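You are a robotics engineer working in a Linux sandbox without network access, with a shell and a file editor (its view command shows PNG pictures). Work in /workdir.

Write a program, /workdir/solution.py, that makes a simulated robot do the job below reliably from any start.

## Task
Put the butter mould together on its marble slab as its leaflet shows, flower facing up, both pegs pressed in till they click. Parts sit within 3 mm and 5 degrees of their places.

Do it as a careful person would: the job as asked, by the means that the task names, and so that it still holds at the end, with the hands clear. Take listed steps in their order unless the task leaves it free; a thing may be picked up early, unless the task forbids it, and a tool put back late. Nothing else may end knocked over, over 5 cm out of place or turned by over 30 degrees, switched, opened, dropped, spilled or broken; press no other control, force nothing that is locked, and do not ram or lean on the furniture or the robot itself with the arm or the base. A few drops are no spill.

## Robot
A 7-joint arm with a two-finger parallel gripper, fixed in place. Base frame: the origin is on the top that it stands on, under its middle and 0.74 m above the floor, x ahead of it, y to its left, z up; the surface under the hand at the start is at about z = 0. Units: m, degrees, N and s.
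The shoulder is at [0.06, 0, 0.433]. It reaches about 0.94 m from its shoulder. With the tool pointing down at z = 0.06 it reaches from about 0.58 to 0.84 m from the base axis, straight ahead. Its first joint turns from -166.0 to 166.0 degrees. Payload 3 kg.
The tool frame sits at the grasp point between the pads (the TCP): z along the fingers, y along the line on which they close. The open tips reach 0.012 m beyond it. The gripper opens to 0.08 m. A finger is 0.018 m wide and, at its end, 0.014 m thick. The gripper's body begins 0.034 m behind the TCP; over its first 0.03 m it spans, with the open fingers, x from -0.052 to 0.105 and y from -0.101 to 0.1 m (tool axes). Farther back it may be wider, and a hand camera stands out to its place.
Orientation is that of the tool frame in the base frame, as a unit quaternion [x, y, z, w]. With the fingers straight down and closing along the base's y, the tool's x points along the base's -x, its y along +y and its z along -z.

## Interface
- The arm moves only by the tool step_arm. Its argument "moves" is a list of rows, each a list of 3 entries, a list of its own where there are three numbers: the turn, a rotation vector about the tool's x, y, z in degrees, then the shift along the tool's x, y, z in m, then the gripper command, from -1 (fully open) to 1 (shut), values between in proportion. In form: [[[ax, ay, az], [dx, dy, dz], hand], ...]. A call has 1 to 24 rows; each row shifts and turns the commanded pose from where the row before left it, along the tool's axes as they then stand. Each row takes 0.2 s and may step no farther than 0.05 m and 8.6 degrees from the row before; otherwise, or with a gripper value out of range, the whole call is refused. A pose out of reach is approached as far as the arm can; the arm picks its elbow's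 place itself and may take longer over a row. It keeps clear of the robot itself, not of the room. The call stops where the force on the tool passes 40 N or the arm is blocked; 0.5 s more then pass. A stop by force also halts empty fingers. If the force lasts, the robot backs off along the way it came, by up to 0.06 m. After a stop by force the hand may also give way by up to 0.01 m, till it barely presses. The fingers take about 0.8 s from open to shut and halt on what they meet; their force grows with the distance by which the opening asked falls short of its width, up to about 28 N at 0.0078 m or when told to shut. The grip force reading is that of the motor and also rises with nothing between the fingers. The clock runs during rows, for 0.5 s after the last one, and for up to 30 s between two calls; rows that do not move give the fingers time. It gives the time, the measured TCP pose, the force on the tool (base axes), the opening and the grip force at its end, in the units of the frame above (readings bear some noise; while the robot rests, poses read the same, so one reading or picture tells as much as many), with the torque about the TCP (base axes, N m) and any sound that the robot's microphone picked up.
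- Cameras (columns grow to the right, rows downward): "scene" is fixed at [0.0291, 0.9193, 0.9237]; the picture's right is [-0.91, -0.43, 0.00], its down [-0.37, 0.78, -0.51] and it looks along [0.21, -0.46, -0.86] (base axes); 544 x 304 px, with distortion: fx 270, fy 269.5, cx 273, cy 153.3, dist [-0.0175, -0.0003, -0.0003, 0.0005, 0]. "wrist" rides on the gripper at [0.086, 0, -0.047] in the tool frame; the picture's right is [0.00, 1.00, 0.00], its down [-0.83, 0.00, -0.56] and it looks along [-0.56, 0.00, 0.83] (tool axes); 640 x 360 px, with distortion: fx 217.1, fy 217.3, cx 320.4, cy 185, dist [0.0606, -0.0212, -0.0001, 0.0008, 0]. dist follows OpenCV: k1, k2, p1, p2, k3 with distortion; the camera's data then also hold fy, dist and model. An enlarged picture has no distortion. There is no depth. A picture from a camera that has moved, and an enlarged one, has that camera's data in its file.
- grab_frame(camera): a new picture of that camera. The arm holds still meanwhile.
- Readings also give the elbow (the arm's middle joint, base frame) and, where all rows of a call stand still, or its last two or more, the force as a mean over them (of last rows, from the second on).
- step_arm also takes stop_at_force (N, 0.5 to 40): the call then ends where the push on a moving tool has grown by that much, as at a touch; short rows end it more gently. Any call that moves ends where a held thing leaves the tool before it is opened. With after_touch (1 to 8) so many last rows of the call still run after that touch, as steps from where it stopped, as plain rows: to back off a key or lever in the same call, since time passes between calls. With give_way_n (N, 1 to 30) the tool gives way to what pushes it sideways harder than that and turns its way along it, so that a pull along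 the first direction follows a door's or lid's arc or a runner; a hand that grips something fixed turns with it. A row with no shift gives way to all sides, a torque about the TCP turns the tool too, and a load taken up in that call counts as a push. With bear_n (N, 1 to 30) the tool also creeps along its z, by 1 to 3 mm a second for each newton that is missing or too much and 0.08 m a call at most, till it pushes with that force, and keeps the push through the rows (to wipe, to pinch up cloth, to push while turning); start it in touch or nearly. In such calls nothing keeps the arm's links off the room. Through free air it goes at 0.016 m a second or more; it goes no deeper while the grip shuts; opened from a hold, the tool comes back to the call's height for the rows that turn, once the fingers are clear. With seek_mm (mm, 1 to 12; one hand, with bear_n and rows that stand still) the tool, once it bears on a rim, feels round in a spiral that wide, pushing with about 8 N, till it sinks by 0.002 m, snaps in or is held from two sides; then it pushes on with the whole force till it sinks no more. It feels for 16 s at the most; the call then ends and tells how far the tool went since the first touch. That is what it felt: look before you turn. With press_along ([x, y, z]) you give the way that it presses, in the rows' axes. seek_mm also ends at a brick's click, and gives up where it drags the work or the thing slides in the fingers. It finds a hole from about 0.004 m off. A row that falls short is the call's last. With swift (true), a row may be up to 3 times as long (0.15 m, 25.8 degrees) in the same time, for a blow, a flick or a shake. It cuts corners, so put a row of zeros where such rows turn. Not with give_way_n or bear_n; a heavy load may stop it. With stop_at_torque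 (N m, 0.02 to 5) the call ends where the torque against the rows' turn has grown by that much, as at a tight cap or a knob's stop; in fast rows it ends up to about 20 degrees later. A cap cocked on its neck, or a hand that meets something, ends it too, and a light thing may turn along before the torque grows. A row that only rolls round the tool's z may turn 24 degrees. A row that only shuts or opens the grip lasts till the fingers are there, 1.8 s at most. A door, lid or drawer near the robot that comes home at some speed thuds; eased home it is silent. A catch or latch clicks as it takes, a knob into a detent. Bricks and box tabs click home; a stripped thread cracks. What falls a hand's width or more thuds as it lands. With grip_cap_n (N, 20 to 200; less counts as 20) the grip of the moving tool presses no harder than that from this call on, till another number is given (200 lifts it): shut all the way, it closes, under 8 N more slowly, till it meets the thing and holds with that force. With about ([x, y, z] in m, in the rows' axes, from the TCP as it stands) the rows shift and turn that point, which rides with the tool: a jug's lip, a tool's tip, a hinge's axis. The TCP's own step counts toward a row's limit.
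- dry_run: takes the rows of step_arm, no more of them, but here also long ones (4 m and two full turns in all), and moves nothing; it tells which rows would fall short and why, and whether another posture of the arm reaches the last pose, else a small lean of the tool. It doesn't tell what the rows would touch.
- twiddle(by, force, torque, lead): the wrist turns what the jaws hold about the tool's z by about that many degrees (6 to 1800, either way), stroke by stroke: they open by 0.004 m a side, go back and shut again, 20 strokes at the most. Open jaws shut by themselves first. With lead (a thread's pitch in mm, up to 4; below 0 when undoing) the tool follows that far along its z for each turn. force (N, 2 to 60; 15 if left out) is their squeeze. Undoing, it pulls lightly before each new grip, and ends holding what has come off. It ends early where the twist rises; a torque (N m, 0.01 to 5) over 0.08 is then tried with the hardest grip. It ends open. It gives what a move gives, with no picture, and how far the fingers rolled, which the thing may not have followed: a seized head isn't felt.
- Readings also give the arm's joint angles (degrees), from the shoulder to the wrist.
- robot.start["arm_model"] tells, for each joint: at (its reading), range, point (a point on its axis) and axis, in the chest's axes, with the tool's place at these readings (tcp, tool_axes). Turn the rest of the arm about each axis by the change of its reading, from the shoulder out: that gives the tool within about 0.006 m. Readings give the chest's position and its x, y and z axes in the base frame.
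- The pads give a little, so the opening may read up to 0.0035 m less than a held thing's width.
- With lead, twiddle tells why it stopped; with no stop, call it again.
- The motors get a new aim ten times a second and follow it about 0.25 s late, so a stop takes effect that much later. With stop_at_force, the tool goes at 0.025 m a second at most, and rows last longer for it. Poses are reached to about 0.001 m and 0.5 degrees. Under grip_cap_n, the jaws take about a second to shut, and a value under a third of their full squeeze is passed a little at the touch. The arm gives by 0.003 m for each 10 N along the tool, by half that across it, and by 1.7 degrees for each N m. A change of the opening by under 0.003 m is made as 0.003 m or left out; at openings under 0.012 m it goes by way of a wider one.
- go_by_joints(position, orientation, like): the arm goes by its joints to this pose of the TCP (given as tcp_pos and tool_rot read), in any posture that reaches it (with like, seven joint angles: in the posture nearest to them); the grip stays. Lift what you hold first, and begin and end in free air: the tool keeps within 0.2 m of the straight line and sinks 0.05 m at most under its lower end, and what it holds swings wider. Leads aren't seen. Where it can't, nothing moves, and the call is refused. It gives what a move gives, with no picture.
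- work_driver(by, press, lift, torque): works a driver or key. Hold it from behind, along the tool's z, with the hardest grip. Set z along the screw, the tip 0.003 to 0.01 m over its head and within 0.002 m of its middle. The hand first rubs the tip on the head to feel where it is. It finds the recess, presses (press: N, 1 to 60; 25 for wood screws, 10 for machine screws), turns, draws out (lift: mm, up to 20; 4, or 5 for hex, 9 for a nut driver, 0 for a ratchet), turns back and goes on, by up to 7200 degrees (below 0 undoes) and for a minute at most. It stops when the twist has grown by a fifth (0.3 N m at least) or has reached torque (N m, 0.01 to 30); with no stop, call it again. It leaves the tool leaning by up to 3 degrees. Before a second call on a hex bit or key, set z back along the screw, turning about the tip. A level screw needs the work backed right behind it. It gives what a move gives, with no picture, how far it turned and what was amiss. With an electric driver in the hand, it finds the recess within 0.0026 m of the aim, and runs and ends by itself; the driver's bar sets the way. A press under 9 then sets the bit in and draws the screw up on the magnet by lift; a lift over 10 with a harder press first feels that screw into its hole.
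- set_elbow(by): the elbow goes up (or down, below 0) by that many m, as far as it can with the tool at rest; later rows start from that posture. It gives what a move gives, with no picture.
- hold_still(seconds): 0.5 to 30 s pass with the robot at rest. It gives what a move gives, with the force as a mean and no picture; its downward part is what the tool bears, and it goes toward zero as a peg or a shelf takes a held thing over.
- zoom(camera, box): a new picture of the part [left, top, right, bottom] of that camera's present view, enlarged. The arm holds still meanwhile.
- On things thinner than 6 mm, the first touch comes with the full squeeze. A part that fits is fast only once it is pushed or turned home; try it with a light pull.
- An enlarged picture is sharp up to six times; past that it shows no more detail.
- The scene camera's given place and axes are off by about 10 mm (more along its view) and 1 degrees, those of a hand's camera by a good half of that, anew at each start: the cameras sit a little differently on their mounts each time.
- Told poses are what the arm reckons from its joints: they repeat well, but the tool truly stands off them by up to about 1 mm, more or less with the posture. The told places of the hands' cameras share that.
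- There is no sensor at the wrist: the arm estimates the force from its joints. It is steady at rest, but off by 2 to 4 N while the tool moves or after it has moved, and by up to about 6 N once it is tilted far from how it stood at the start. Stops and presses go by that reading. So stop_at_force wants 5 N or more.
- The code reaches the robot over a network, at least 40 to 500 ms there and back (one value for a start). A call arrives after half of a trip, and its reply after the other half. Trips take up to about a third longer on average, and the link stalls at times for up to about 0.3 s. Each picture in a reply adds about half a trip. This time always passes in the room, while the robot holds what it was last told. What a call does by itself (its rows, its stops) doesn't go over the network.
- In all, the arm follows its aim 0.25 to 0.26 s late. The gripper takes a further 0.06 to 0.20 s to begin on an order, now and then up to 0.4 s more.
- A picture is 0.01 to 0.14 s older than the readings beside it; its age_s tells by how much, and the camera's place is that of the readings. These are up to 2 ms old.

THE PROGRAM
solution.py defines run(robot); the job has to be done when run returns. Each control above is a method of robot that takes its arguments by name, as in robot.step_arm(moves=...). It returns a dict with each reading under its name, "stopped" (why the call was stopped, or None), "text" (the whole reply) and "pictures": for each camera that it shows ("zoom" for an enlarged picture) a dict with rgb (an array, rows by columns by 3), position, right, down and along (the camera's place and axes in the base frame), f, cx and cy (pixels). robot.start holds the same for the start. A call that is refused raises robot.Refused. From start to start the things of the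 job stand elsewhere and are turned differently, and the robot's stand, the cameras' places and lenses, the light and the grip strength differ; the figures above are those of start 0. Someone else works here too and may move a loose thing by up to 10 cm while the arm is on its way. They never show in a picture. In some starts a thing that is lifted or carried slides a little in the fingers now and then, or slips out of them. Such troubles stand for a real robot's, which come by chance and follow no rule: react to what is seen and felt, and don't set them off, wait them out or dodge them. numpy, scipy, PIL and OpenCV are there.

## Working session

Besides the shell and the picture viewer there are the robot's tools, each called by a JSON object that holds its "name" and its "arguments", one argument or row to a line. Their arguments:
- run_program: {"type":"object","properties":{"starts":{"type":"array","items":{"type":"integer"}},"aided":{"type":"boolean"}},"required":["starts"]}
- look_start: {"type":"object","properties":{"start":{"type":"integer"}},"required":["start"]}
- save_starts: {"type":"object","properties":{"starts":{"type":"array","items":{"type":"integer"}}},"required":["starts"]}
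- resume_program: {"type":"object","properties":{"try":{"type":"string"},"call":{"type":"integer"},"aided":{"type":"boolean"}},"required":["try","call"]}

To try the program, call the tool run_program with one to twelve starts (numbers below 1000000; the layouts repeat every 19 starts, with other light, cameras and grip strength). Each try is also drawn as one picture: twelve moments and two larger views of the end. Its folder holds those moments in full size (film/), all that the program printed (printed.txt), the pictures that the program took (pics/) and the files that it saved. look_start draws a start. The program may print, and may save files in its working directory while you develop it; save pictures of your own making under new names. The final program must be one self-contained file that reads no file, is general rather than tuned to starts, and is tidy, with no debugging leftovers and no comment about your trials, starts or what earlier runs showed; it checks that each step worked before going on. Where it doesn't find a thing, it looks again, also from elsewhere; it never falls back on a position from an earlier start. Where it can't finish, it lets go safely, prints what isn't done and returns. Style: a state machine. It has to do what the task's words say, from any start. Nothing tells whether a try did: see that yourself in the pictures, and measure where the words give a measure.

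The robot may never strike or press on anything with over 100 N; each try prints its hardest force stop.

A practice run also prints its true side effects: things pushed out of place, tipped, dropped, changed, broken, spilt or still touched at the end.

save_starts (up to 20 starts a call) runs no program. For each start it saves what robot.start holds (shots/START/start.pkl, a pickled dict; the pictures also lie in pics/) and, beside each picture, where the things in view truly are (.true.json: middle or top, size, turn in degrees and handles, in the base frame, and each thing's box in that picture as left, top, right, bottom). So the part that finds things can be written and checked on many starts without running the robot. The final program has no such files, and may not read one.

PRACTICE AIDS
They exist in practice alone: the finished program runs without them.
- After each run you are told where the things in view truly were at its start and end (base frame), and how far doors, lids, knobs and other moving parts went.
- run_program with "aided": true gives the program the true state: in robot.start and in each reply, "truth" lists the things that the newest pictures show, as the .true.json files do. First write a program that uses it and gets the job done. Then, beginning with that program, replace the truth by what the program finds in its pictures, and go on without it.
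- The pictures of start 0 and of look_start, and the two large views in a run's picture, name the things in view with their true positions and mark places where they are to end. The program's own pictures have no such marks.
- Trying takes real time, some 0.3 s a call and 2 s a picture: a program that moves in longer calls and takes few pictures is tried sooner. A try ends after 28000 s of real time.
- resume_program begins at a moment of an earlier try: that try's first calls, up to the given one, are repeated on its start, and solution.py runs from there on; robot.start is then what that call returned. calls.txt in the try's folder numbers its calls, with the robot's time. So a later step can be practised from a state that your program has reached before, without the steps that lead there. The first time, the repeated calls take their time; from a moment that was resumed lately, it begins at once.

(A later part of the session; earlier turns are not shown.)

```bash
cd /workdir; cat src/h_job.py
```

```text
# ------------------------------------------------------------------------------------------ job

MOST_SETBACKS = 30
SEEN = .5
PLACE_TOLERANCE = np.array([2.5, 3.])
# For each try at putting a part in, how far the aim is shifted along the camera's sight and across it.
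NUDGES = (0, 0), (0, 0), (1.1, 0), (-1.1, 0), (0, .9), (0, -.9)


class Job:
    """The state machine. Each state is a method that returns the next state."""

    def __init__(self, robot):
        self.robot, self.arm, self.eye, self.scene = robot, Arm(robot), Eye(), Scene()
        self.random = np.random.default_rng(0)
        self.wide = View(robot.start['pictures']['wrist'], fingers(self.arm.opening), self.eye)
        self.views, self.leads, self.shunned = [], [], []
        self.transfer, self.calibrated, self.setbacks, self.sweeps, self.tries = None, False, 0, 0, 0

    def run(self):
        state = self.survey
        while state and self.setbacks < MOST_SETBACKS:
            try:
                state = state()
            except (Trouble, self.robot.Refused, ValueError, IndexError) as trouble:
                print(f'{state.__name__}: {trouble}')
                self.setbacks += 1
                state = self.recover(trouble)
        self.wind_up()

    def recover(self, trouble):
        """The state that gets the job going again."""
        if isinstance(trouble, SlabLost) or not self.calibrated:
            return self.survey
        if self.transfer and not isinstance(trouble, Slipped):
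            self.shunned.append((self.transfer.goal if self.arm.loaded else self.transfer.part).pose @ self.transfer.hold)
        if isinstance(trouble, Upset):
            self.leads = [self.arm.pose[:3, 3]]
            at_mould = self.scene.filled and np.linalg.norm((self.leads[0] - self.scene.slab.centre)[:2]) < 180
            return self.inspect if at_mould else self.choose
        return self.inspect if isinstance(trouble, Stuck) else self.choose

    def wind_up(self):
        """Sets down what may still be in the fingers, takes the hand clear and tells what is not done."""
        arm = self.arm
        if arm.loaded:
            with suppress(Trouble, self.robot.Refused):
                part = self.held[0]
                goals = rest_goals(self.scene, part)
                self.transfer = plan_transfer([part], goals, [], self.scene.obstacles(), [], self.transfer) or self.transfer
                if not self.transfer.goal.place:
                    self.go(self.above_goal(30))
        with suppress(Trouble, self.robot.Refused):
            if arm.loaded:
                arm.feel_to(shift(z=-arm.pose[2, 3]) @ arm.pose, 7)
                self.let_go()
            arm.move(shift(z=max(0, 240 - arm.aim[2, 3])) @ arm.aim)
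        for place in self.scene.empty:
            print(f'not done: a {place.shape.name} is not in its place')
        for place in self.scene.unpressed:
            print(f'not done: a {place.shape.name} is not pressed home')

    # ------------------------------------------------------------------------- moving and looking

    @property
    def held(self):
        """The part in the fingers, as a list of one or none."""
        return [Thing(self.transfer.part.shape, self.arm.pose @ inverse(self.transfer.hold))] if self.arm.loaded else []

    def with_held(self, boxes):
        """Some boxes of the tool together with those of the part that it holds."""
        return sum((part.boxes.moved(inverse(self.arm.pose)) for part in self.held), boxes)

    @property
    def hand(self):
        return self.with_held(hand_boxes(self.arm.opening))

    def open_jaws(self, tool, spares, part=None):
        """Opens the jaws by the most of these spares for which there is room as they come to a part or leave it."""
        way, obstacles = np.array([tool @ shift(z=-back) for back in (0, 20, 40)]), self.scene.obstacles(part)
        openings = np.minimum(self.transfer.width + np.array([*spares, LEAST_SPARE]), FULL_OPENING)
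        gaps = np.array([fingers(opening).clearance(way, obstacles).min() for opening in openings])
        self.arm.set_jaws(max(openings[gaps > np.clip(gaps[-1] - .5, .5, 3)], default=openings[-1]))

    def go(self, tool, *ways):
        """Rises till the hand is clear, goes over by the joints and comes down to the end of the first way from a pose.

        The arm then stands so that it can go straight to that pose, and on by any of the ways.
        """
        arm, hand, obstacles = self.arm, self.hand, self.scene.obstacles()
        stations, cost = posture(tool, ways)
        if np.isinf(cost):
            raise NoWay('a pose is out of reach')
        goal, last = (shift(*ways[0]) @ tool, stations[1]) if ways else (tool, stations[0])
        for room in (MARGIN, MARGIN, 2 * MARGIN, 3 * MARGIN):
            with suppress(NoWay):
                arm.move(lifted(arm.aim, arm.joints, hand, obstacles, room)[0])
            with suppress(NoWay):
                for joints in route(arm.joints, lifted(goal, last, hand, obstacles, room)[1], hand, obstacles, self.random):
                    arm.take_posture(joints)
                return arm.move(goal)
        raise NoWay('there is no clear way for the arm')

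    def picture(self, points=None, show_held=False):
        """A picture of the hand's camera at rest, enlarged round some points if they are given."""
        time.sleep(.35)
        if points is None:
            picture = self.robot.grab_frame(camera='wrist')['pictures']['wrist']
        else:
            picture = self.robot.zoom(camera='wrist', box=self.wide.box_round(points, self.arm.pose))['pictures']['zoom']
        in_the_way = fingers(self.arm.opening)
        view = View(picture, in_the_way if show_held else self.with_held(in_the_way), self.eye)
        self.arm.pose = view.tool
        return view

    def look_from(self, poses, points=None):
        views = []
        for pose in poses:
            with suppress(NoWay):
                self.go(pose)
                views.append(self.picture(points))
        if not views:
            raise NoWay('there is no place to look from')
        return views

    def look_round(self, spot, radius, distances):
        """Enlarged pictures of the surroundings of a spot, from several sides."""
        rim = np.array([spot + radius * towards(angle) for angle in range(0, 360, 30)])
        obstacles = sum(self.scene.fences, self.scene.obstacles())
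        return self.look_from(viewpoints(spot, distances, self.arm.joints, self.hand, obstacles, self.random), rim)

    def sweep(self):
        """Wide pictures from high over the table, from other places each time."""
        self.sweeps += 1
        angles = np.arange(-84, 85, 28) + 14 * (self.sweeps % 3 - 1)
        stops = zip(angles, itertools.cycle([(380, 30), (540, 25)][::(-1) ** self.sweeps]))
        poses = [hand_pose(SHOULDER * (1, 1, 0) + reach * towards(angle) + 400 * Z, angle, pitch) for angle, (reach, pitch) in stops]
        return self.look_from(poses[::-1] if azimuth(self.arm.pose[:3, 3]) > 0 else poses)

    # ------------------------------------------------------------------------------------ finding

    def survey(self):
        """Looks over the whole table for the slab."""
        self.views = self.sweep()
        self.scene.find_slab(self.views)
        return self.inspect if self.calibrated else self.calibrate

    def calibrate(self):
        """Learns from the slab how the camera truly sits, and maps the table."""
        scene, slab = self.scene, self.scene.slab
        near = self.look_round(slab.centre, 150, (440, 440, 440))
        self.eye.mount = np.eye(4)
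        self.eye.mount, slab.pose = first_mount(slab, near, [])
        if self.eye.calibrate(slab, near, [], (4, 2.5)) > SEEN * .7:
            scene.find_fixtures(self.views + near)
            scene.map_table(self.views)
            near += self.look_round(slab.centre, 130, (280, 280, 200))
            self.calibrated = self.eye.calibrate(slab, near + self.views, scene.around(), (3, 2, 1.5)) > SEEN
        if not self.calibrated:
            raise SlabLost('the slab does not fit its pictures')
        self.leads, self.views = scene.wood_spots(self.views), []
        return self.search

    def search(self):
        """Looks closely at the next place that may hold missing parts."""
        scene = self.scene
        if not self.leads:
            self.setbacks += 4
            views = self.sweep()
            scene.find_fixtures(views)
            self.leads = scene.wood_spots(views)
        if not self.leads:
            raise Trouble(f'no {scene.missing[0].name} was found')
        spot = self.leads.pop(0) * (1, 1, 0) + 40 * Z
        scene.find_parts(self.look_round(spot, 190, (360, 360, 360)), spot, thorough=self.setbacks > 0)
        if not scene.missing:
            self.leads = []
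        return self.search if scene.missing and (self.leads or self.sweeps < 2) else self.choose

    # ------------------------------------------------------------------------------------- taking

    def candidates(self):
        """The parts of which one has to be moved next: what lies on the slab, else those of the present step."""
        scene = self.scene
        return self.held or scene.uncovered(scene.litter or [part for part in scene.loose if part.shape is scene.empty[0].shape])

    def goals_for(self, part):
        """A part goes to the mould if it is its turn and nothing lies in the way there; else it is put aside."""
        scene = self.scene
        if part.shape is scene.empty[0].shape and all(other is part for other in scene.litter):
            return seat_goals(scene, scene.next_places)
        return rest_goals(scene, part)

    def plan(self, parts, aside=()):
        """The easiest transfer of one of these parts, as if some others were not there. None if there is no way."""
        scene, plans, held = self.scene, [], self.transfer if self.arm.loaded else None
        for regrip, part in itertools.product((False, True), parts):
            goals = self.goals_for(part)
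            if goals and not (regrip and (not goals[0].place or any(plan.cost < 8 for plan in plans))):
                rests = rest_goals(scene, part) if regrip else []
                plans += filter(None, [plan_transfer([part], goals, rests, scene.obstacles(part, *aside), self.shunned, held)])
        return min(plans, key=lambda plan: plan.cost, default=None)

    def choose(self):
        """Plans how to bring a part to its place for the next step of the leaflet."""
        scene, loaded = self.scene, self.arm.loaded
        if scene.unpressed and not loaded:
            return self.press
        if not scene.empty:
            return self.inspect
        if not loaded and (self.leads or not self.candidates()):
            return self.search
        transfer, self.tries = self.plan(self.candidates()), 0
        if not transfer and not loaded:
            return self.make_room
        if not transfer:
            self.setbacks += 4
            raise NoWay(f'there is no way to bring the {self.transfer.part.shape.name} to its place')
        self.transfer = transfer
        return self.bring if loaded else self.approach

    def make_room(self):
        """For a part that cannot be taken, plans to put a neighbour aside or to drag the part to a better place."""
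        scene, parts = self.scene, self.candidates()
        self.setbacks += 1
        for count, part in itertools.product(range(4), parts):
            goals, aside = self.goals_for(part), scene.neighbours(part)[:count]
            if len(aside) < count or not goals:
                continue
            rests = rest_goals(scene, part) if goals[0].place else []
            self.transfer = ((aside and self.plan([part], aside))
                             or plan_drag(part, goals, rests, scene.obstacles(part, *aside), self.shunned))
            if self.transfer and aside:
                self.transfer = self.plan(aside[-1:]) or self.plan(aside)
            if self.transfer:
                return self.approach
        self.setbacks += 3
        self.leads, self.transfer = [part.centre for part in parts], None
        raise NoWay(f'there is no way to take the {parts[0].shape.name}')

    def approach(self):
        """Goes up to the part and checks that it still stands as it did."""
        scene, transfer, part = self.scene, self.transfer, self.transfer.part
        tool = part.pose @ transfer.hold
        self.open_jaws(tool, (TAKING_SPARE, 15), part)
        if transfer.width:
            self.go(tool, *ways_off(tool, 50)[::-1])
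        else:
            self.go(tool, 40 * Z, (transfer.goal.pose - part.pose)[:3, 3])
        views = [self.picture(part.surroundings)]
        found, fit = examine(part, views, scene.things(part), np.array([4, 4, 1, 1, 1, 3]))
        found = settled(found, views, scene.things(part))
        if fit.support < SEEN or max(misfit(part.shape, found.pose, part.pose)) > 6:
            scene.loose.remove(part)
            self.leads.insert(0, part.centre)
            raise Trouble(f'the {part.shape.name} is not where it was')
        part.pose = found.pose
        return self.grip if transfer.width else self.drag

    def drag(self):
        """Bears on the part with the shut fingertips and draws it along."""
        arm, transfer, part = self.arm, self.transfer, self.transfer.part
        tool = part.pose @ transfer.hold
        self.leads = [transfer.goal.pose[:3, 3]]
        arm.set_jaws(0)
        arm.move(shift(z=15) @ tool)
        arm.feel_to(shift(z=-5) @ tool, 6, 2)
        arm.aim = arm.pose
        arm.follow([shift(*(transfer.goal.pose - part.pose)[:2, 3]) @ arm.aim], 5, bear_n=9, press_along=(-arm.aim[2, :3]).tolist())
        arm.move(shift(z=40) @ arm.pose)
        return self.search

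    def grip(self):
        """Takes the part. The force readings drift as the arm moves, so a first stop on the way does not count."""
        arm, transfer = self.arm, self.transfer
        part, tool = transfer.part, transfer.part.pose @ transfer.hold
        arm.move(tool @ shift(z=-STAND_OFF))
        if not arm.reaches(tool):
            raise NoWay(f'the {part.shape.name} is out of reach')
        opening = arm.opening
        if any(arm.feel_to(tool, 9, 5) < 3 for _ in range(2)):
            arm.set_jaws(0)
            arm.loaded = abs(arm.opening + .6 - transfer.width) < 3.5
        if not arm.loaded:
            arm.set_jaws(opening)
            arm.move(tool @ shift(z=-STAND_OFF), 15)
            self.leads = [part.centre]
            raise Trouble(f'the fingers did not close squarely on the {part.shape.name}')
        self.scene.loose.remove(part)
        return self.bring

    # ------------------------------------------------------------------------------------ placing

    def above_goal(self, height):
        """The pose of the tool that holds the part so high over its goal."""
        tool = self.transfer.goal.pose @ self.transfer.hold
        across = unit(tool[:3, 1] * (1, 1, 0))
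        return shift(*np.dot(NUDGES[self.tries], [np.cross(across, Z), across]) + height * Z) @ tool

    def bring(self):
        goal = self.transfer.goal
        self.go(self.above_goal(0), *ways_off(self.above_goal(0), goal.hover + 15))
        if not self.arm.reaches(self.above_goal(0)):
            raise NoWay(f'the place for the {self.transfer.part.shape.name} is out of reach')
        return self.align if goal.place else self.put_down

    def measure(self):
        """Finds how the part sits in the fingers and where the mould stands; tells the doubt about the latter.

        A long board goes into the slab itself, so for it the play of the other parts must not count.
        """
        scene, transfer, part = self.scene, self.transfer, self.held[0]
        both = np.concatenate([carry(pose, part.shape.corners) for pose in (part.pose, scene.in_place(transfer.goal.place).pose)])
        views = [self.picture(None, True), self.picture(both, True)]
        part, turn = self.held[0], 4 if part.shape is PLUNGER else .7
        for doubt in ((3, 1, 3, .7, 4, turn), (9, 1, 9, 1.5, 12, turn)):
            in_hand = locate([part], views, scene.things(), self.arm.pose, np.array(doubt))
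            if in_hand.support > SEEN + .1:
                break
        if in_hand.support < SEEN * .7:
            raise Trouble(f'the {part.shape.name} cannot be made out in the fingers')
        part.pose = in_hand.motion @ part.pose
        if part.shape is PEG:
            part = leaned(part, self.picture(part.pose[None, :3, 3], True))
        transfer.hold = inverse(part.pose) @ self.arm.pose
        for view in views:
            view.hand += Boxes(part.boxes.poses, part.boxes.halves + 3)
        seat, scene.slab.pose = inverse(scene.slab.pose) @ transfer.goal.pose, level(scene.slab.pose)
        mould = scene.mould()
        for other in mould[1:]:
            other.slack = part.shape is LONG_BOARD
        fit = locate(mould, views, scene.around(), shift(*scene.slab.centre), np.array([2, 2, 1.5, .2, .2, .5]))
        if fit.support < SEEN:
            raise Stuck('the mould does not look as it should')
        scene.slab.pose = fit.motion @ scene.slab.pose
        transfer.goal.pose = scene.slab.pose @ seat
        return fit.doubt[:2].max()

    def look_past(self):
        """Measures from one side, where the part in the fingers does not hide the ends of the slab."""
        arm, here = self.arm, self.arm.aim
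        sides = np.array([shift(*way * unit(here[:3, 1] * (1, 1, 0))) @ here for way in (50, -50)])
        for pose, room in zip(sides, self.hand.clearance(sides, self.scene.obstacles())):
            if room > 6 and arm.reaches(pose):
                arm.move(pose, 12)
                self.measure()
                return arm.move(here, 12)

    def align(self):
        """Brings the part down to the rim of its place, gate by gate, by looking at both."""
        arm, transfer, gates = self.arm, self.transfer, self.transfer.goal.gates
        for look in range(3 + 2 * len(gates)):
            before = transfer.hold
            doubt = self.measure()
            if max(apart(before, transfer.hold)) > 7:
                self.setbacks += 1
                return self.choose
            if doubt > .15 and not look:
                self.look_past()
            gate = self.above_goal(gates[0])
            if np.linalg.norm((gate - arm.pose)[:3, 3] * (1, 1, .3)) < .7 + .12 * look and apart(arm.pose, gate)[1] < .8:
                gates.pop(0)
                if not gates:
                    break
            arm.feel_to(self.above_goal(gates[0]), 9, 5)
        return self.insert

    def insert(self):
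        """Lowers the part into its place. A peg needs a firm push once it is in its hole."""
        arm, goal = self.arm, self.transfer.goal
        if goal.place.shape is PEG:
            entered = arm.feel_to(self.above_goal(goal.hover - 25), 8) < 4 and arm.feel_to(self.above_goal(-2), 30) < 20
        else:
            beyond, slack = (0, 1) if goal.drop else (1.5, 4)
            end = self.above_goal(-beyond)
            entered = arm.feel_to(end, 9) < slack or not arm.stopped
            if not entered:
                arm.aim = arm.pose
                entered = arm.feel_to(shift(z=end[2, 3] - arm.pose[2, 3]) @ arm.pose, 9) < slack or not arm.stopped
        if entered:
            return self.release
        arm.follow([self.above_goal(goal.hover)], 10)
        self.tries = (self.tries + 1) % len(NUDGES)
        if self.tries:
            return self.align
        self.setbacks += 1
        raise Stuck(f'the {goal.place.shape.name} does not go into its place')

    def let_go(self):
        """Opens the jaws and draws them back."""
        arm = self.arm
        arm.loaded = False
        self.open_jaws(arm.pose, (36, 27, 18))
        with suppress(NoWay):
            arm.follow([arm.aim @ shift(z=-STAND_OFF)], 12)

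    def put_down(self):
        """Sets the part on the table, to be taken anew."""
        self.arm.feel_to(self.above_goal(-10), 7)
        self.scene.loose += self.held
        self.let_go()
        return self.choose

    def release(self):
        place = self.transfer.goal.place
        self.let_go()
        self.scene.filled.append(place)
        if place.shape is PEG:
            self.scene.unpressed.append(place)
            return self.press
        return self.verify

    def press(self):
        """Presses a peg in with the shut fingertips till it clicks."""
        arm, scene, place = self.arm, self.scene, self.scene.unpressed[0]
        arm.set_jaws(0)
        if arm.opening > 3:
            arm.set_jaws(FULL_OPENING / 2)
            raise Upset('something was still between the fingers')
        tool = fingertips_on(carry(scene.in_place(place).pose, PEG.size * Z), scene.obstacles())
        if tool is None:
            self.setbacks += 4
            raise Stuck('the fingertips cannot get to the peg')
        self.go(tool, 32 * Z)
        clicks = arm.clicks
        for aside in (0 * X, *(1.5 * towards(angle) for angle in (0, 180, 90, 270))):
            arm.feel_to(shift(*aside - 15 * Z) @ tool, 36, 2)
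            height = (arm.pose - tool)[2, 3]
            if arm.clicks > clicks or (arm.stopped and -5 < height < 2.5):
                scene.unpressed.remove(place)
            arm.follow([shift(z=35) @ tool], 15)
            if place not in scene.unpressed:
                return self.choose
            if height <= -5:
                break
        self.setbacks += 3
        raise Stuck('the peg does not click')

    # ----------------------------------------------------------------------------------- checking

    def astray(self, place, views):
        """The part of a place as the pictures show it, if they show that it is not in that place."""
        scene, raised = self.scene, place in self.scene.unpressed
        part, others = scene.in_place(place), scene.mould(place) + scene.around()
        _, in_place = examine(part, views, others, np.array([1, 1, .5, .5, .5, 1]), refine)
        leans = (0, -7, 7) if part.shape in (LONG_BOARD, SHORT_BOARD) else (0,)
        fits = [examine(Thing(part.shape, part.pose @ spin(lean * X)), views, others, np.array([2, 2, 2 + 3 * raised, 1.5, 1.5, 2]))
                for lean in leans]
        found, fit = max(fits, key=lambda pair: pair[1].evidence)
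        found.pose[2, 3] += max(0, part.centre[2] - found.centre[2])
        off = np.array(misfit(part.shape, found.pose, part.pose))
        gone = in_place.evidence < -4 and not (raised and fit.support > SEEN + .1)
        shifted = (off > PLACE_TOLERANCE + (20 * raised, 0)).any() and fit.evidence > 1.1 * max(0, in_place.evidence) + 12
        return found if gone or shifted else None

    def verify(self):
        """Checks from where the hand is that the part has stayed in its place, and its neighbours in theirs."""
        scene = self.scene
        view = self.picture(scene.in_place(self.transfer.goal.place).surroundings)
        in_order = all(scene.locked(place) or not self.astray(place, [view]) for place in scene.filled[::-1])
        return self.choose if in_order else self.inspect

    def inspect(self):
        """Checks from several sides where the slab is, and that all that was put on it is in its place."""
        scene = self.scene
        views = self.look_round(scene.slab.centre + 40 * Z, 140, (280, 280, 280))
        slab, fit = examine(scene.slab, views, scene.mould()[1:] + scene.around(), np.array([4, 4, 1, .2, .2, 2]))
        if fit.support < SEEN:
            raise SlabLost('the slab is not where it was')
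        scene.slab = slab
        for place in scene.filled[::-1]:
            part = None if scene.locked(place) else self.astray(place, views)
            if part:
                print(f'inspect: a {place.shape.name} is not in its place')
                self.setbacks += 2
                scene.vacate(place)
                scene.loose.append(part)
                if part.support < SEEN + .2:
                    self.leads = [part.centre]
                break
        return self.choose if scene.empty or scene.unpressed else None


def run(robot):
    Job(robot).run()
```

```bash
cd /workdir; cat src/g_plan.py; cat src/c_arm.py; cat dev/tail.py; cat mk.sh
```

```text
# --------------------------------------------------------------------------------------- grasps

STAND_OFF = 65.
TAKING_SPARE, LEAST_SPARE = 22., 9.


def hand_boxes(opening):
    return PALM + fingers(min(opening, FULL_OPENING))


@dataclass
class Holds:
    """Ways of holding a part: the tool's poses in the part's frame, the widths there and how insecure each is."""
    poses: np.ndarray
    widths: np.ndarray
    costs: np.ndarray

    def with_another(self, pose, width):
        return Holds(np.append(self.poses, [pose], 0), np.append(self.widths, width), np.append(self.costs, 0))


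@cache
def holds_of(shape):
    def depths(poses, points):
        return shape.depth(points @ poses[:, :3, :3].transpose(0, 2, 1) + poses[:, None, :3, 3])

    kept = []
    for pinch in shape.pinches:
        along = X if abs(pinch.axis[2]) > .5 else Z
        frame = np.eye(4)
        frame[:3, :3] = np.column_stack([np.cross(pinch.axis, along), pinch.axis, along])
        poses = np.array([shift(*place) @ frame @ spin(angle * Y) @ spin(roll * Z)
                          for place in pinch.places for angle in range(0, 360, 10) for roll in (0, 180)])
        poses = poses[PALM.clearance(poses, shape.boxes) > 4]
        inner = min(pinch.width + LEAST_SPARE, FULL_OPENING) / 2
        poses = poses[depths(poses, grid((-9, 0, 9), both_ways(inner), range(12, -60, -8))).min(1) > .5]
        pads = [grid(np.linspace(-8, 8, 7), [side], np.linspace(-7, 11, 10)) for side in both_ways(pinch.width / 2 - 1.5)]
        contact = np.min([ramp(depths(poses, pad), 1, -1).mean(1) for pad in pads], 0)
        contact /= contact.max()
        kept += [(pose, pinch.width, 2.5 * (1 - share) ** 2) for pose, share in zip(poses, contact) if share > .17]
    return Holds(*map(np.array, zip(*kept)))


def hand_costs(part, holds, obstacles, spare):
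    """How awkward each way of holding a part is where it stands; infinite where the hand has no room."""
    tools = part.pose @ holds.poses
    tilt, slope = np.degrees(np.arccos(np.clip(-tools[:, 2, 2], -1, 1))), np.degrees(np.arcsin(np.clip(tools[:, 2, 1], -1, 1)))
    lever = np.linalg.norm((tools[:, :3, 3] - part.centre)[:, :2], axis=1)
    costs = holds.costs / 2 + (tilt / 45) ** 2 + (slope / 20) ** 2 + (lever / 60) ** 2 * (.2 + part.shape.volume / 1e5)
    costs[(tilt > 92) | (np.abs(slope) > 50)] = np.inf
    for width in np.unique(holds.widths):
        narrow, wide = (fingers(min(width + extra, FULL_OPENING)) for extra in (LEAST_SPARE, spare))
        for boxes, least, ample, fine in ((narrow, .9, .9, np.inf), (PALM, 2.5, 14, np.inf), (wide, .9, 3, 1.5)):
            for back in (0, STAND_OFF / 2):
                index = np.flatnonzero((holds.widths == width) & np.isfinite(costs))
                gap = boxes.clearance(tools[index] @ shift(z=-back), obstacles, ample)
                costs[index] += np.where(gap < least, fine, .4 * ramp(gap, ample + 1e-6, least) * (ample > least))
    return costs


def ways_off(tool, rise):
    """The two ways by which the hand comes to a part or leaves it: straight up, and back along the fingers."""
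    return [rise * Z, -STAND_OFF * tool[:3, 2]]


def arm_cost(tool, ways, obstacles):
    """How awkward it is for the arm to take a pose of the tool and to follow some straight ways from it."""
    joints, cost = posture(tool, ways)
    if np.isinf(cost):
        return cost
    forearm, wrist, _ = link_frames(joints)[-3:]
    gap = min(FOREARM_BOXES.clearance(forearm, obstacles).min(), WRIST_BOXES.clearance(wrist, obstacles).min())
    return np.inf if gap < 5 else cost + ramp(gap, 25, 5)


@dataclass
class Goal:
    """Where a part is let go: its pose, and the place in the mould that it then drops into, by so much."""
    pose: np.ndarray
    place: Thing = None
    drop: float = 0.

    @property
    def gates(self):
        return [gate - self.drop for gate in self.place.shape.gates]

    @property
    def hover(self):
        """How far above it the part is well clear."""
        return self.gates[0] + 5 if self.place else 15.


@dataclass
class Transfer:
    part: Thing
    hold: np.ndarray
    width: float
    goal: Goal
    cost: float


def stop_costs(stop, part, holds, obstacles):
    """How awkward each hold is for a part at a stop. At the mould the camera should also see the part's foot."""
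    costs = hand_costs(Thing(part.shape, stop.pose), holds, obstacles, LEAST_SPARE if stop.place else TAKING_SPARE)
    if stop.place:
        lenses = (shift(z=stop.hover) @ stop.pose @ holds.poses @ CAMERA_IN_TOOL)[np.isfinite(costs), :3, 3]
        costs[np.isfinite(costs)] += hidden(lenses, stop.pose[:3, 3] + (10 - stop.drop) * Z, [obstacles.planes()])
        costs += stop.drop / 6 + apart(part.pose, stop.pose)[1] / 180
    return costs


def plan_transfer(starts, goals, rests, obstacles, shunned, held=None):
    """The first leg of the easiest way to bring a part from one of some starts to a goal, if need be by way of rests.

    Until a promising way needs it, the cost of the arm's posture is guessed from similar poses. None if there is no way.
    """
    shape, middling, regrip = starts[0].shape, .7, 3.
    holds = holds_of(shape).with_another(held.hold, held.width) if held else holds_of(shape)
    stops = [*(Goal(part.pose) for part in starts), *goals, *rests]
    first_goal, first_rest = len(starts), len(starts) + len(goals)
    costs, guesses = np.array([stop_costs(stop, starts[0], holds, obstacles) for stop in stops]) + middling, {}
    kinds, checked = np.zeros(costs.shape, int), np.zeros(costs.shape, bool)
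    for stop, row, kind in zip(stops, np.isfinite(costs), kinds):
        kind[row] = ((stop.pose @ holds.poses[row])[:, :3] / (.2, .2, .2, 70)).round().reshape(-1, 12) @ 7 ** np.arange(12)
    if held:
        costs[0, :-1], costs[0, -1], checked[0, -1] = np.inf, 0, True
    for _ in range(1000):
        values = np.repeat([np.inf, 0, np.inf], [len(starts), len(goals), len(rests)])
        for _ in range(4 if rests else 1):
            onward = (costs + values[:, None]).min(0)
            values[first_rest:] = regrip + (costs[first_rest:] + onward).min(1)
        totals = (costs[:first_goal] + onward).min(1)
        steps, here = [], totals.argmin()
        if np.isinf(totals[here]):
            break
        while values[here]:
            hold = (costs[here] + onward).argmin()
            steps += [(here, hold), (here := (costs[:, hold] + values).argmin(), hold)]
        unchecked = [step for step in steps if not checked[step]]
        if not unchecked:
            (start, hold), (there, _) = steps[:2]
            return Transfer(starts[start], holds.poses[hold], holds.widths[hold], stops[there], sum(costs[step] for step in steps))
        for step in unchecked:
            tool, guess = stops[step[0]].pose @ holds.poses[step[1]], guesses.get(kinds[step], middling)
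            cost = arm_cost(tool, ways_off(tool, max(50, stops[step[0]].hover + 15)), obstacles)
            costs[step] += cost - guess + 2.5 * sum(max(apart(tool, other)) < 17 for other in shunned)
            checked[step] = True
            if np.isfinite(guess):
                guesses[kinds[step]] = cost + .01 if guess > 6 else min(cost + .01, guess + 6)
                costs[(kinds == kinds[step]) & ~checked & np.isfinite(costs)] += guesses[kinds[step]] - guess
    return None


def seat_goals(scene, places):
    return [Goal(shift(z=drop) @ scene.slab.pose @ place.pose @ symmetry, place, drop)
            for place in places for symmetry in place.shape.symmetries for drop in place.shape.drops]


def rest_goals(scene, part):
    """Where a part may be put aside steadily on a free spot."""
    return [Goal(shift(*spot) @ spin((azimuth(spot) + yaw) * Z) @ stance)
            for spot in scene.free_spots(part) for stance in part.shape.stances for yaw in range(0, 360, 45)]


def fingertips_on(point, obstacles, way=0 * Z):
    """The easiest pose of the tool in which the shut fingertips bear on a point from above and can go a way; or None."""
    best, least = None, np.inf
    for lean in (0, 10, 20, 30, 45):
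        tools = np.array([hand_pose(point, yaw, pitch) @ shift(9 * np.sign(pitch), 0, -12)
                          for yaw in range(0, 360, 15) for pitch in both_ways(lean)])
        for start in (shift(z=30), np.eye(4), shift(*way)):
            tools = tools[(PALM.clearance(start @ tools, obstacles) > 6) & (fingers(0).clearance(start @ tools, obstacles) > -5)]
        for tool in tools if lean / 8 < least else ():
            cost = arm_cost(tool, [40 * Z, way], obstacles) + lean / 8
            if cost < least:
                best, least = tool, cost
    return best


def tops_of(part):
    """Points on top of a part that lies more or less flat, its middle first."""
    _, width, length = (part.pose[:3, :3] * part.shape.size).T[part.shape.size.argsort()]
    offsets = [0 * Z, *(share * length for share in (.2, -.2, .35, -.35)), .3 * width, -.3 * width]
    rays = [part.centre + offset + grid([0], [0], np.arange(20, -10, -.5)) for offset in offsets]
    depths = [part.shape.depth(carry(inverse(part.pose), ray)) for ray in rays]
    return [ray[np.argmax(depth < .5)] for ray, depth in zip(rays, depths) if depth[0] > 0 > depth.min()]


def plan_drag(part, goals, rests, obstacles, shunned):
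    """How to drag a part by the fingertips to where it can be taken. None if there is no way."""
    ways = [length * towards(angle) for length in (45, 85) for angle in range(0, 360, 20)]
    paths = [np.array([shift(*share * way + 4 * Z) @ part.pose for share in (.25, .5, .75, 1)]) for way in ways]
    ends = [Thing(part.shape, shift(*way) @ part.pose) for way, path in zip(ways, paths)
            if part.shape.boxes.clearance(path, obstacles).min() > 1]
    for _ in range(4):
        then = ends and tops_of(part) and plan_transfer(ends, goals, rests, obstacles, shunned)
        if not then:
            break
        for top in tops_of(part):
            tool = fingertips_on(top, obstacles, (then.part.pose - part.pose)[:3, 3])
            if tool is not None:
                return Transfer(part, inverse(part.pose) @ tool, 0, Goal(then.part.pose), then.cost)
        ends = [end for end in ends if apart(end.pose, then.part.pose)[0] > 42]
    return None


# ------------------------------------------------------------------------------------------ arm

CAMERA_IN_TOOL = shift(86, 0, -47.7) @ spin(-34.2 * Y) @ spin(90 * Z)
FULL_OPENING = 80.
# Of the gap between the aim and the pose reached, a share outlasts a move, and so does all beyond the arm's play.
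LASTING_SHARE, PLAY = .35, .45
PALM = Boxes.around([block(19, 101, (-62, -35)), block(25, 102, (-108, -62)), block(38, 98, (-150, -108)),
                     block(46, 46, (-165, -108)), block((-53, -26), 18, (-82, -42)),
                     block((72, 106), 16, (-74, -38)), block((26, 80), 8, (-102, -58))])
WRIST_BOXES = Boxes.around([block((-132, 48), 54, (-80, 50))])
FOREARM_BOXES = Boxes.around([block(52, (40, 128), (-130, 52)), block(55, (-55, 95), (-260, -100))])
STAND = (Boxes.around([block((-200, 150), (-120, 220), (70, 100)), block((-95, 60), 85, (100, 240)),
                       block((-185, -115), (135, 205), (100, 1200))])
         + pillar(122, (0, 70)) + pillar(72, (100, 200)).moved(shift(60)) + pillar(57, (200, 490)).moved(shift(60)))
FIXED = STAND + Boxes.around([block(1500, 1500, (-50, 0))])


def fingers(opening):
    inner = opening / 2
    return Boxes.around(mirrored(block(9, (inner, inner + 14), (-8, 12)),
                                 block(10.5, (inner + 2, inner + 26), (-34, -8)), axis=Y))


def camera_pose(picture):
    pose = shift(*np.multiply(picture['position'], 1e3))
    pose[:3, :3] = Rotation.from_matrix(np.transpose([picture[axis] for axis in ('right', 'down', 'along')])).as_matrix()
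    return pose


class Arm:
    """Moves the tool and keeps track of the pose that it was last told to take. Poses are those of the pictures."""

    def __init__(self, robot):
        self.robot, self.command, self.loaded, self.clicks = robot, -1., False, 0
        tool = camera_pose(robot.start['pictures']['wrist']) @ inverse(CAMERA_IN_TOOL)
        self.offset = tool[:3, 3] - np.multiply(robot.start['tcp_pos'], 1e3)
        self.read(robot.start)
        self.aim = self.pose

    def read(self, reading):
        self.pose = shift(*np.multiply(reading['tcp_pos'], 1e3) + self.offset)
        self.pose[:3, :3] = Rotation.from_quat(reading['tool_rot']).as_matrix()
        self.joints = np.array(reading['joint angles'], float)
        self.opening = reading['gripper_width'] * 1e3
        self.clicks += 'snap' in str(reading.get('heard'))
        self.stopped = reading['stopped'] or ''
        short = any('out of reach' in key for key in reading)
        if self.stopped or short:
            self.aim = self.pose
        if self.loaded and ('left the tool' in self.stopped or self.opening < 5):
            self.loaded = False
            raise Slipped('the part slipped out of the fingers')
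        if short and not self.stopped:
            raise NoWay('the arm falls short of a pose')

    def rows(self, poses, pace, turn):
        rows, here = [], self.aim
        for goal in poses:
            start, (far, angle) = here, apart(here, goal)
            count = max(1, math.ceil(far / pace), math.ceil(angle / turn))
            for i in range(count):
                there = between(start, goal, (i + 1) / count)
                step = inverse(here) @ there
                rows.append([turn_of(step).tolist(), (step[:3, 3] / 1e3).tolist(), self.command])
                here = there
        return rows

    def follow(self, poses, pace=45., **options):
        """Goes through these poses in straight lines; tells whether it got to the last."""
        rows = self.rows(poses, pace, 8.4)
        for first in range(0, len(rows), 24):
            self.read(self.robot.step_arm(moves=rows[first:first + 24], **options))
            if self.stopped:
                return False
        self.aim = poses[-1]
        return True

    def move(self, pose, pace=20.):
        """Goes straight to a pose through free air, unless it is there already."""
        far, angle = apart(self.aim, pose)
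        if (far > 2.5 or angle > 1) and not self.follow([pose], pace):
            raise Upset('the arm was stopped on its way')

    def feel_to(self, pose, force, pace=3.):
        """Goes slowly to a pose unless it meets this force; tells how far short it ends."""
        lasting = max(LASTING_SHARE, 1 - PLAY / (apart(self.aim, self.pose)[0] + 1e-6))
        start, goal = self.aim, between(pose, pose @ inverse(self.pose) @ self.aim, lasting)
        if not self.follow([goal], pace, stop_at_force=force) and "row's line" in self.stopped:
            way = (goal - start)[:3, 3]
            self.aim = between(start, goal, np.clip((self.pose - start)[:3, 3] @ way / (way @ way + 1e-6), 0, 1))
        return np.linalg.norm(pose[:3, 3] - self.pose[:3, 3])

    def reaches(self, pose):
        """Whether the robot itself finds the straight way to a pose within its reach."""
        return 'fall short' not in self.robot.dry_run(moves=self.rows([pose], 4000, 360))['text']

    def take_posture(self, joints):
        """Turns the joints to these angles; where the robot refuses that, the tool is led the same way."""
        way = link_frames(np.linspace(self.joints, joints, 7))[-1][1:]
        try:
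            self.read(self.robot.go_by_joints(
                position=((way[-1, :3, 3] - self.offset) / 1e3).tolist(),
                orientation=Rotation.from_matrix(way[-1, :3, :3]).as_quat().tolist(), like=joints.tolist()))
            self.aim = between(way[-1], self.pose, bool(self.stopped))
        except self.robot.Refused:
            self.follow(way)
        if self.stopped:
            raise Upset('the arm was stopped on its way')

    def set_jaws(self, opening):
        self.command = float(np.clip(1 - 2 * opening / FULL_OPENING, -1, 1))
        self.read(self.robot.step_arm(moves=[[[0, 0, 0], [0, 0, 0], self.command]]))


# ======================================================================= development only
import pickle, time, traceback
np.set_printoptions(precision=1, suppress=True, linewidth=200)
NAMES = {'grooved marble slab': SLAB, 'long mould board': LONG_BOARD, 'short mould board': SHORT_BOARD, 'walnut yoke': YOKE,
         'carved flower print': PRINT, 'butter plunger': PLUNGER, 'boxwood peg': PEG, 'butter mould leaflet': LEAFLET,
         'mould parts board': TRAY, 'mould board rack': TRAY}
LOG = []
COST = {}
T0 = time.time()
LIMIT = 6000
STOP = None
TXT = open('log.txt', 'w')
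def say(*a):
    print(*a, file=TXT, flush=True)
_print = print
def print(*a, **k):
    _print(*a, **k)
    if 'file' not in k: _print('   !!', *a, file=TXT, flush=True)
def desc(p): return '%.1f %.1f %.1f yaw %.1f tilt %.1f' % (*p[:3, 3], heading(p[:3, 0]), slant(p[:3, 2]))
def plain(t): return None if t is None else (t.shape.name, t.pose.copy())
import io, base64
SAVED = {}
RESUME = None
SHAPES = {s.name: s for s in (*NAMES.values(), RAILS, HOLDER)}
CLASSES = {c.__name__: c for c in (Thing, Scene, Eye, Boxes, Transfer, Goal)}
def freeze(job):
    class P(pickle.Pickler):
        def persistent_id(self, o): return o.name if isinstance(o, Shape) else o.__name__ if isinstance(o, type) and o.__name__ in CLASSES else None
    f = io.BytesIO()
    P(f).dump(({k: v for k, v in vars(job).items() if k not in ('robot', 'arm', 'views', 'wide')}, {k: v for k, v in vars(job.arm).items() if k != 'robot'}))
    return zlib.compress(f.getvalue())
def thaw(data):
    class U(pickle.Unpickler):
        def persistent_load(self, n): return SHAPES.get(n) or CLASSES[n]
    return U(io.BytesIO(zlib.decompress(data))).load()
import zlib
class Spy:
    def __init__(self, robot):
        self.r, self.start, self.Refused, self.n, self.t, self.truth, self.job = robot, robot.start, robot.Refused, 0, 0, None, None
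    def __getattr__(self, name):
        def call(**k):
            self.n += 1
            if time.time() - T0 > LIMIT: raise SystemError('out of real time')
            t0 = time.time()
            try:
                r = getattr(self.r, name)(**k)
                c = COST.setdefault(name, [0, 0, 0]); c[0] += 1; c[1] += time.time() - t0; c[2] += r.get('t', self.t) - self.t
            except self.Refused as e:
                say('   #%d %s REFUSED %s' % (self.n, name, e), self.job.arm.joints.round(), np.round(k.get('like', []))); raise
            self.t = r.get('t', self.t)
            if r.get('truth'): self.truth = r['truth']
            e = dict(n=self.n, call=name, args=k, reply={a: b for a, b in r.items() if a not in ('pictures', 'text', 'arm_model')})
            for cam, p in (r.get('pictures') or {}).items():
                j, sc = self.job, self.job.scene
                e['pic'] = dict(cam=cam, data={a: b for a, b in p.items() if a != 'rgb'}, opening=j.arm.opening, mount=j.eye.mount.copy(), cast=j.eye.cast.copy(),
                                state=self.state, slab=plain(sc.slab), loose=[plain(t) for t in sc.loose], fixtures=[plain(t) for t in sc.fixtures],
                                filled=[sc.places.index(t) for t in sc.filled], held=[plain(t) for t in j.held], tool=j.arm.pose.copy(),
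                                aim=j.arm.aim.copy(), part=plain(j.transfer.part) if j.transfer else None, goal=j.transfer.goal.pose.copy() if j.transfer else None)
            LOG.append(e)
            if name == 'dry_run':
                if 'fall short' in r['text']: say('   #%d dry_run %s' % (self.n, r['text'][:300]))
            elif r.get('stopped') or r.get('heard') or 'out of reach' in r['text']:
                say('   #%d %s stopped=%s heard=%s f=%s tcp=%s w=%.1f q=%s' % (self.n, name, r.get('stopped'), r.get('heard'), r.get('force'), np.array(r['tcp_pos']) * 1e3, r['gripper_width'] * 1e3, np.round(r['joint angles'])))
            if name == 'go_by_joints' and np.abs(np.array(r['joint angles']) - k['like']).max() > 6 and abs(k['like'][1]) > 8:
                say('   #%d posture off' % self.n, np.array(k['like']), np.array(r['joint angles']))
            return r
        return call
def versus(thing):
    T = SPY.truth or []
    T = T if isinstance(T, list) else T['things']
    c = [t for t in T if NAMES.get(t['name']) is thing.shape]
    if not c: return ''
    mid = carry(thing.pose, (thing.shape.corners.max(0) + thing.shape.corners.min(0)) / 2)
    t = min(c, key=lambda t: np.linalg.norm(np.array(t['centre']) * 1e3 - mid))
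    yaw = t.get('yaw', 0) + (90 if thing.shape is YOKE else 180 if thing.shape is LONG_BOARD else 0)
    per = 360 if thing.shape is LONG_BOARD else 180
    return '[err %s %.0f truetilt %s]' % (mid - np.array(t['centre']) * 1e3, 0 if thing.shape.round else (heading(thing.pose[:3, 0]) - yaw + per / 2) % per - per / 2, t.get('tilt'))
def traced(cls, name, after=None):
    f = getattr(cls, name)
    def g(self, *a, **k):
        t0 = time.process_time()
        if cls is Job and name in STATES:
            SPY.state = name; say('%s #%d t=%.0f real=%.0f' % (name.upper(), SPY.n, SPY.t, time.time() - T0))
            if STOP and STOP(self, name): raise SystemError('stop')
            SAVED[SPY.n] = (name, freeze(self))
        r = f(self, *a, **k)
        if after: after(self, r, *a)
        if time.process_time() - t0 > 4: say('   (%s took %.0f s cpu)' % (name, time.process_time() - t0))
        return r
    g.__name__ = name
    setattr(cls, name, g)
def listing(things):
    for t in things: say('     ', t.shape.name, desc(t.pose), versus(t))
def plan_text(j, r):
    t = j.transfer
    if t and r and r.__name__ in ('approach', 'bring'):
        q = [posture(p @ t.hold, ways_off(p @ t.hold, 50))[0] for p in (t.part.pose, t.goal.pose)]
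        say('   plan', t.part.shape.name, 'cost %.1f' % t.cost, 'hold', t.hold[:3, 3], 'tilt %.0f' % slant(-(t.part.pose @ t.hold)[:3, 2]), 'w', t.width, 'drop', t.goal.drop, 'seat' if t.goal.place else 'rest ' + desc(t.goal.pose), 'q', *[None if a is None else a[0].round() for a in q])
FITS = []
_locate, _examine = locate, examine
def locate(*a, **k):
    FITS[:] = FITS[-3:] + [_locate(*a, **k)]
    return FITS[-1]
SEENS = []
def examine(thing, views, others, doubt, fitter=locate):
    SEENS[:] = SEENS[-6:] + [_examine(thing, views, others, doubt, fitter)]
    return SEENS[-1]
def checked(j, r, place, views):
    k = 3 if place.shape in (LONG_BOARD, SHORT_BOARD) else 1
    found, fit = max(SEENS[-k:], key=lambda pair: pair[1].evidence); part = j.scene.in_place(place)
    say('   check', part.shape.name, (inverse(part.pose) @ found.pose)[:3, 3].round(1), round(misfit(part.shape, found.pose, part.pose)[1], 1), round(fit.support, 2), round(fit.evidence), round(SEENS[-k - 1][1].evidence), 'ASTRAY' if r else '')
def measured(j, r):
    t = j.transfer
    j.supports = FITS[-2].support, FITS[-1].support, r
    d = inverse(t.goal.pose) @ j.held[0].pose
    say('   #%d sup %s off %s %s hold %s %s slab %s' % (SPY.n, '%.2f %.2f d%.2f' % j.supports, d[:3, 3], turn_of(d), t.hold[:3, 3], '%.1f' % slant(-t.hold[:3, 2]), desc(j.scene.slab.pose)), versus(j.held[0]), versus(j.scene.slab))
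STATES = [n for n in 'survey calibrate search choose approach grip bring align insert put_down release press verify inspect wind_up make_room drag'.split() if hasattr(Job, n)]
AFTER = dict(survey=lambda j, r: listing([j.scene.slab]),
             calibrate=lambda j, r: (listing(j.scene.things()), say('   mount', j.eye.mount[:3, 3], turn_of(j.eye.mount).round(2).tolist(), 'cast', j.eye.cast.round(2).tolist(), 'unknown', len(j.scene.unknown.poses), 'leads', *j.leads)),
             search=lambda j, r: listing(j.scene.loose), choose=plan_text, make_room=plan_text,
             approach=lambda j, r: listing([j.transfer.part]),
             grip=lambda j, r: say('   width %.1f' % j.arm.opening, 'q', j.arm.joints.round()),
             insert=lambda j, r: say('   ends', (inverse(j.transfer.goal.pose) @ j.held[0].pose)[:3, 3], 'q', j.arm.joints.round()))
DROPS = 2
def dropping(f):
    def bring(j):
        if 'rnd' not in vars(SPY):
            SPY.rnd = np.random.default_rng(int(abs(SPY.start['pictures']['wrist']['rgb'].astype(int).sum())))
            SPY.doomed = set(SPY.rnd.permutation(10)[:DROPS].tolist())
        k = len(j.scene.filled)
        if k in SPY.doomed:
            SPY.doomed.remove(k)
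            arm, ob = j.arm, j.scene.obstacles()
            up = shift(z=SPY.rnd.uniform(30, 90)) @ arm.aim
            if arm.reaches(up):
                arm.move(up)
                side = shift(*SPY.rnd.uniform(0, 70) * towards(SPY.rnd.uniform(0, 360))) @ up @ spin(SPY.rnd.normal(0, 4, 3))
                if j.hand.clearance(np.array([between(up, side, s) for s in (.3, .6, 1)]), ob).min() > 8 and arm.reaches(side): arm.move(side)
                print('FORCED DROP', j.transfer.part.shape.name, desc(j.held[0].pose))
                arm.loaded = False
                arm.set_jaws(j.transfer.width + 14)
                time.sleep(.5)
                raise Slipped('forced')
        return f(j)
    return bring
if DROPS: Job.bring = dropping(Job.bring)
for n in STATES: traced(Job, n, AFTER.get(n))
traced(Job, 'measure', measured)
traced(Job, 'astray', checked)
def run(robot):
    global SPY
    SPY = Spy(robot)
    SPY.job = Job(SPY)
    t0 = time.time()
    try:
        SPY.job.run()
    except Exception:
        say(traceback.format_exc()[-1500:]); _print(traceback.format_exc()[-200:])
    finally:
        pickle.dump(LOG, open('log.pkl', 'wb')); pickle.dump(SAVED, open('states.pkl', 'wb'))
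        say('cost', {k: [round(x) for x in v] for k, v in COST.items()})
        _print('calls', SPY.n, 'sim', SPY.t, 'real %.0f' % (time.time() - t0), 'cpu %.0f' % time.process_time(), 'MB', __import__('resource').getrusage(0).ru_maxrss // 1000, 'setbacks', SPY.job.setbacks)
#!/bin/bash
# mk.sh dev | final
cd /workdir
if [ "$1" = final ]; then cat src/*.py > solution.py; else cat src/*.py dev/tail.py > solution.py; fi
python -c "import ast;ast.parse(open('solution.py').read())" && wc -l solution.py
```

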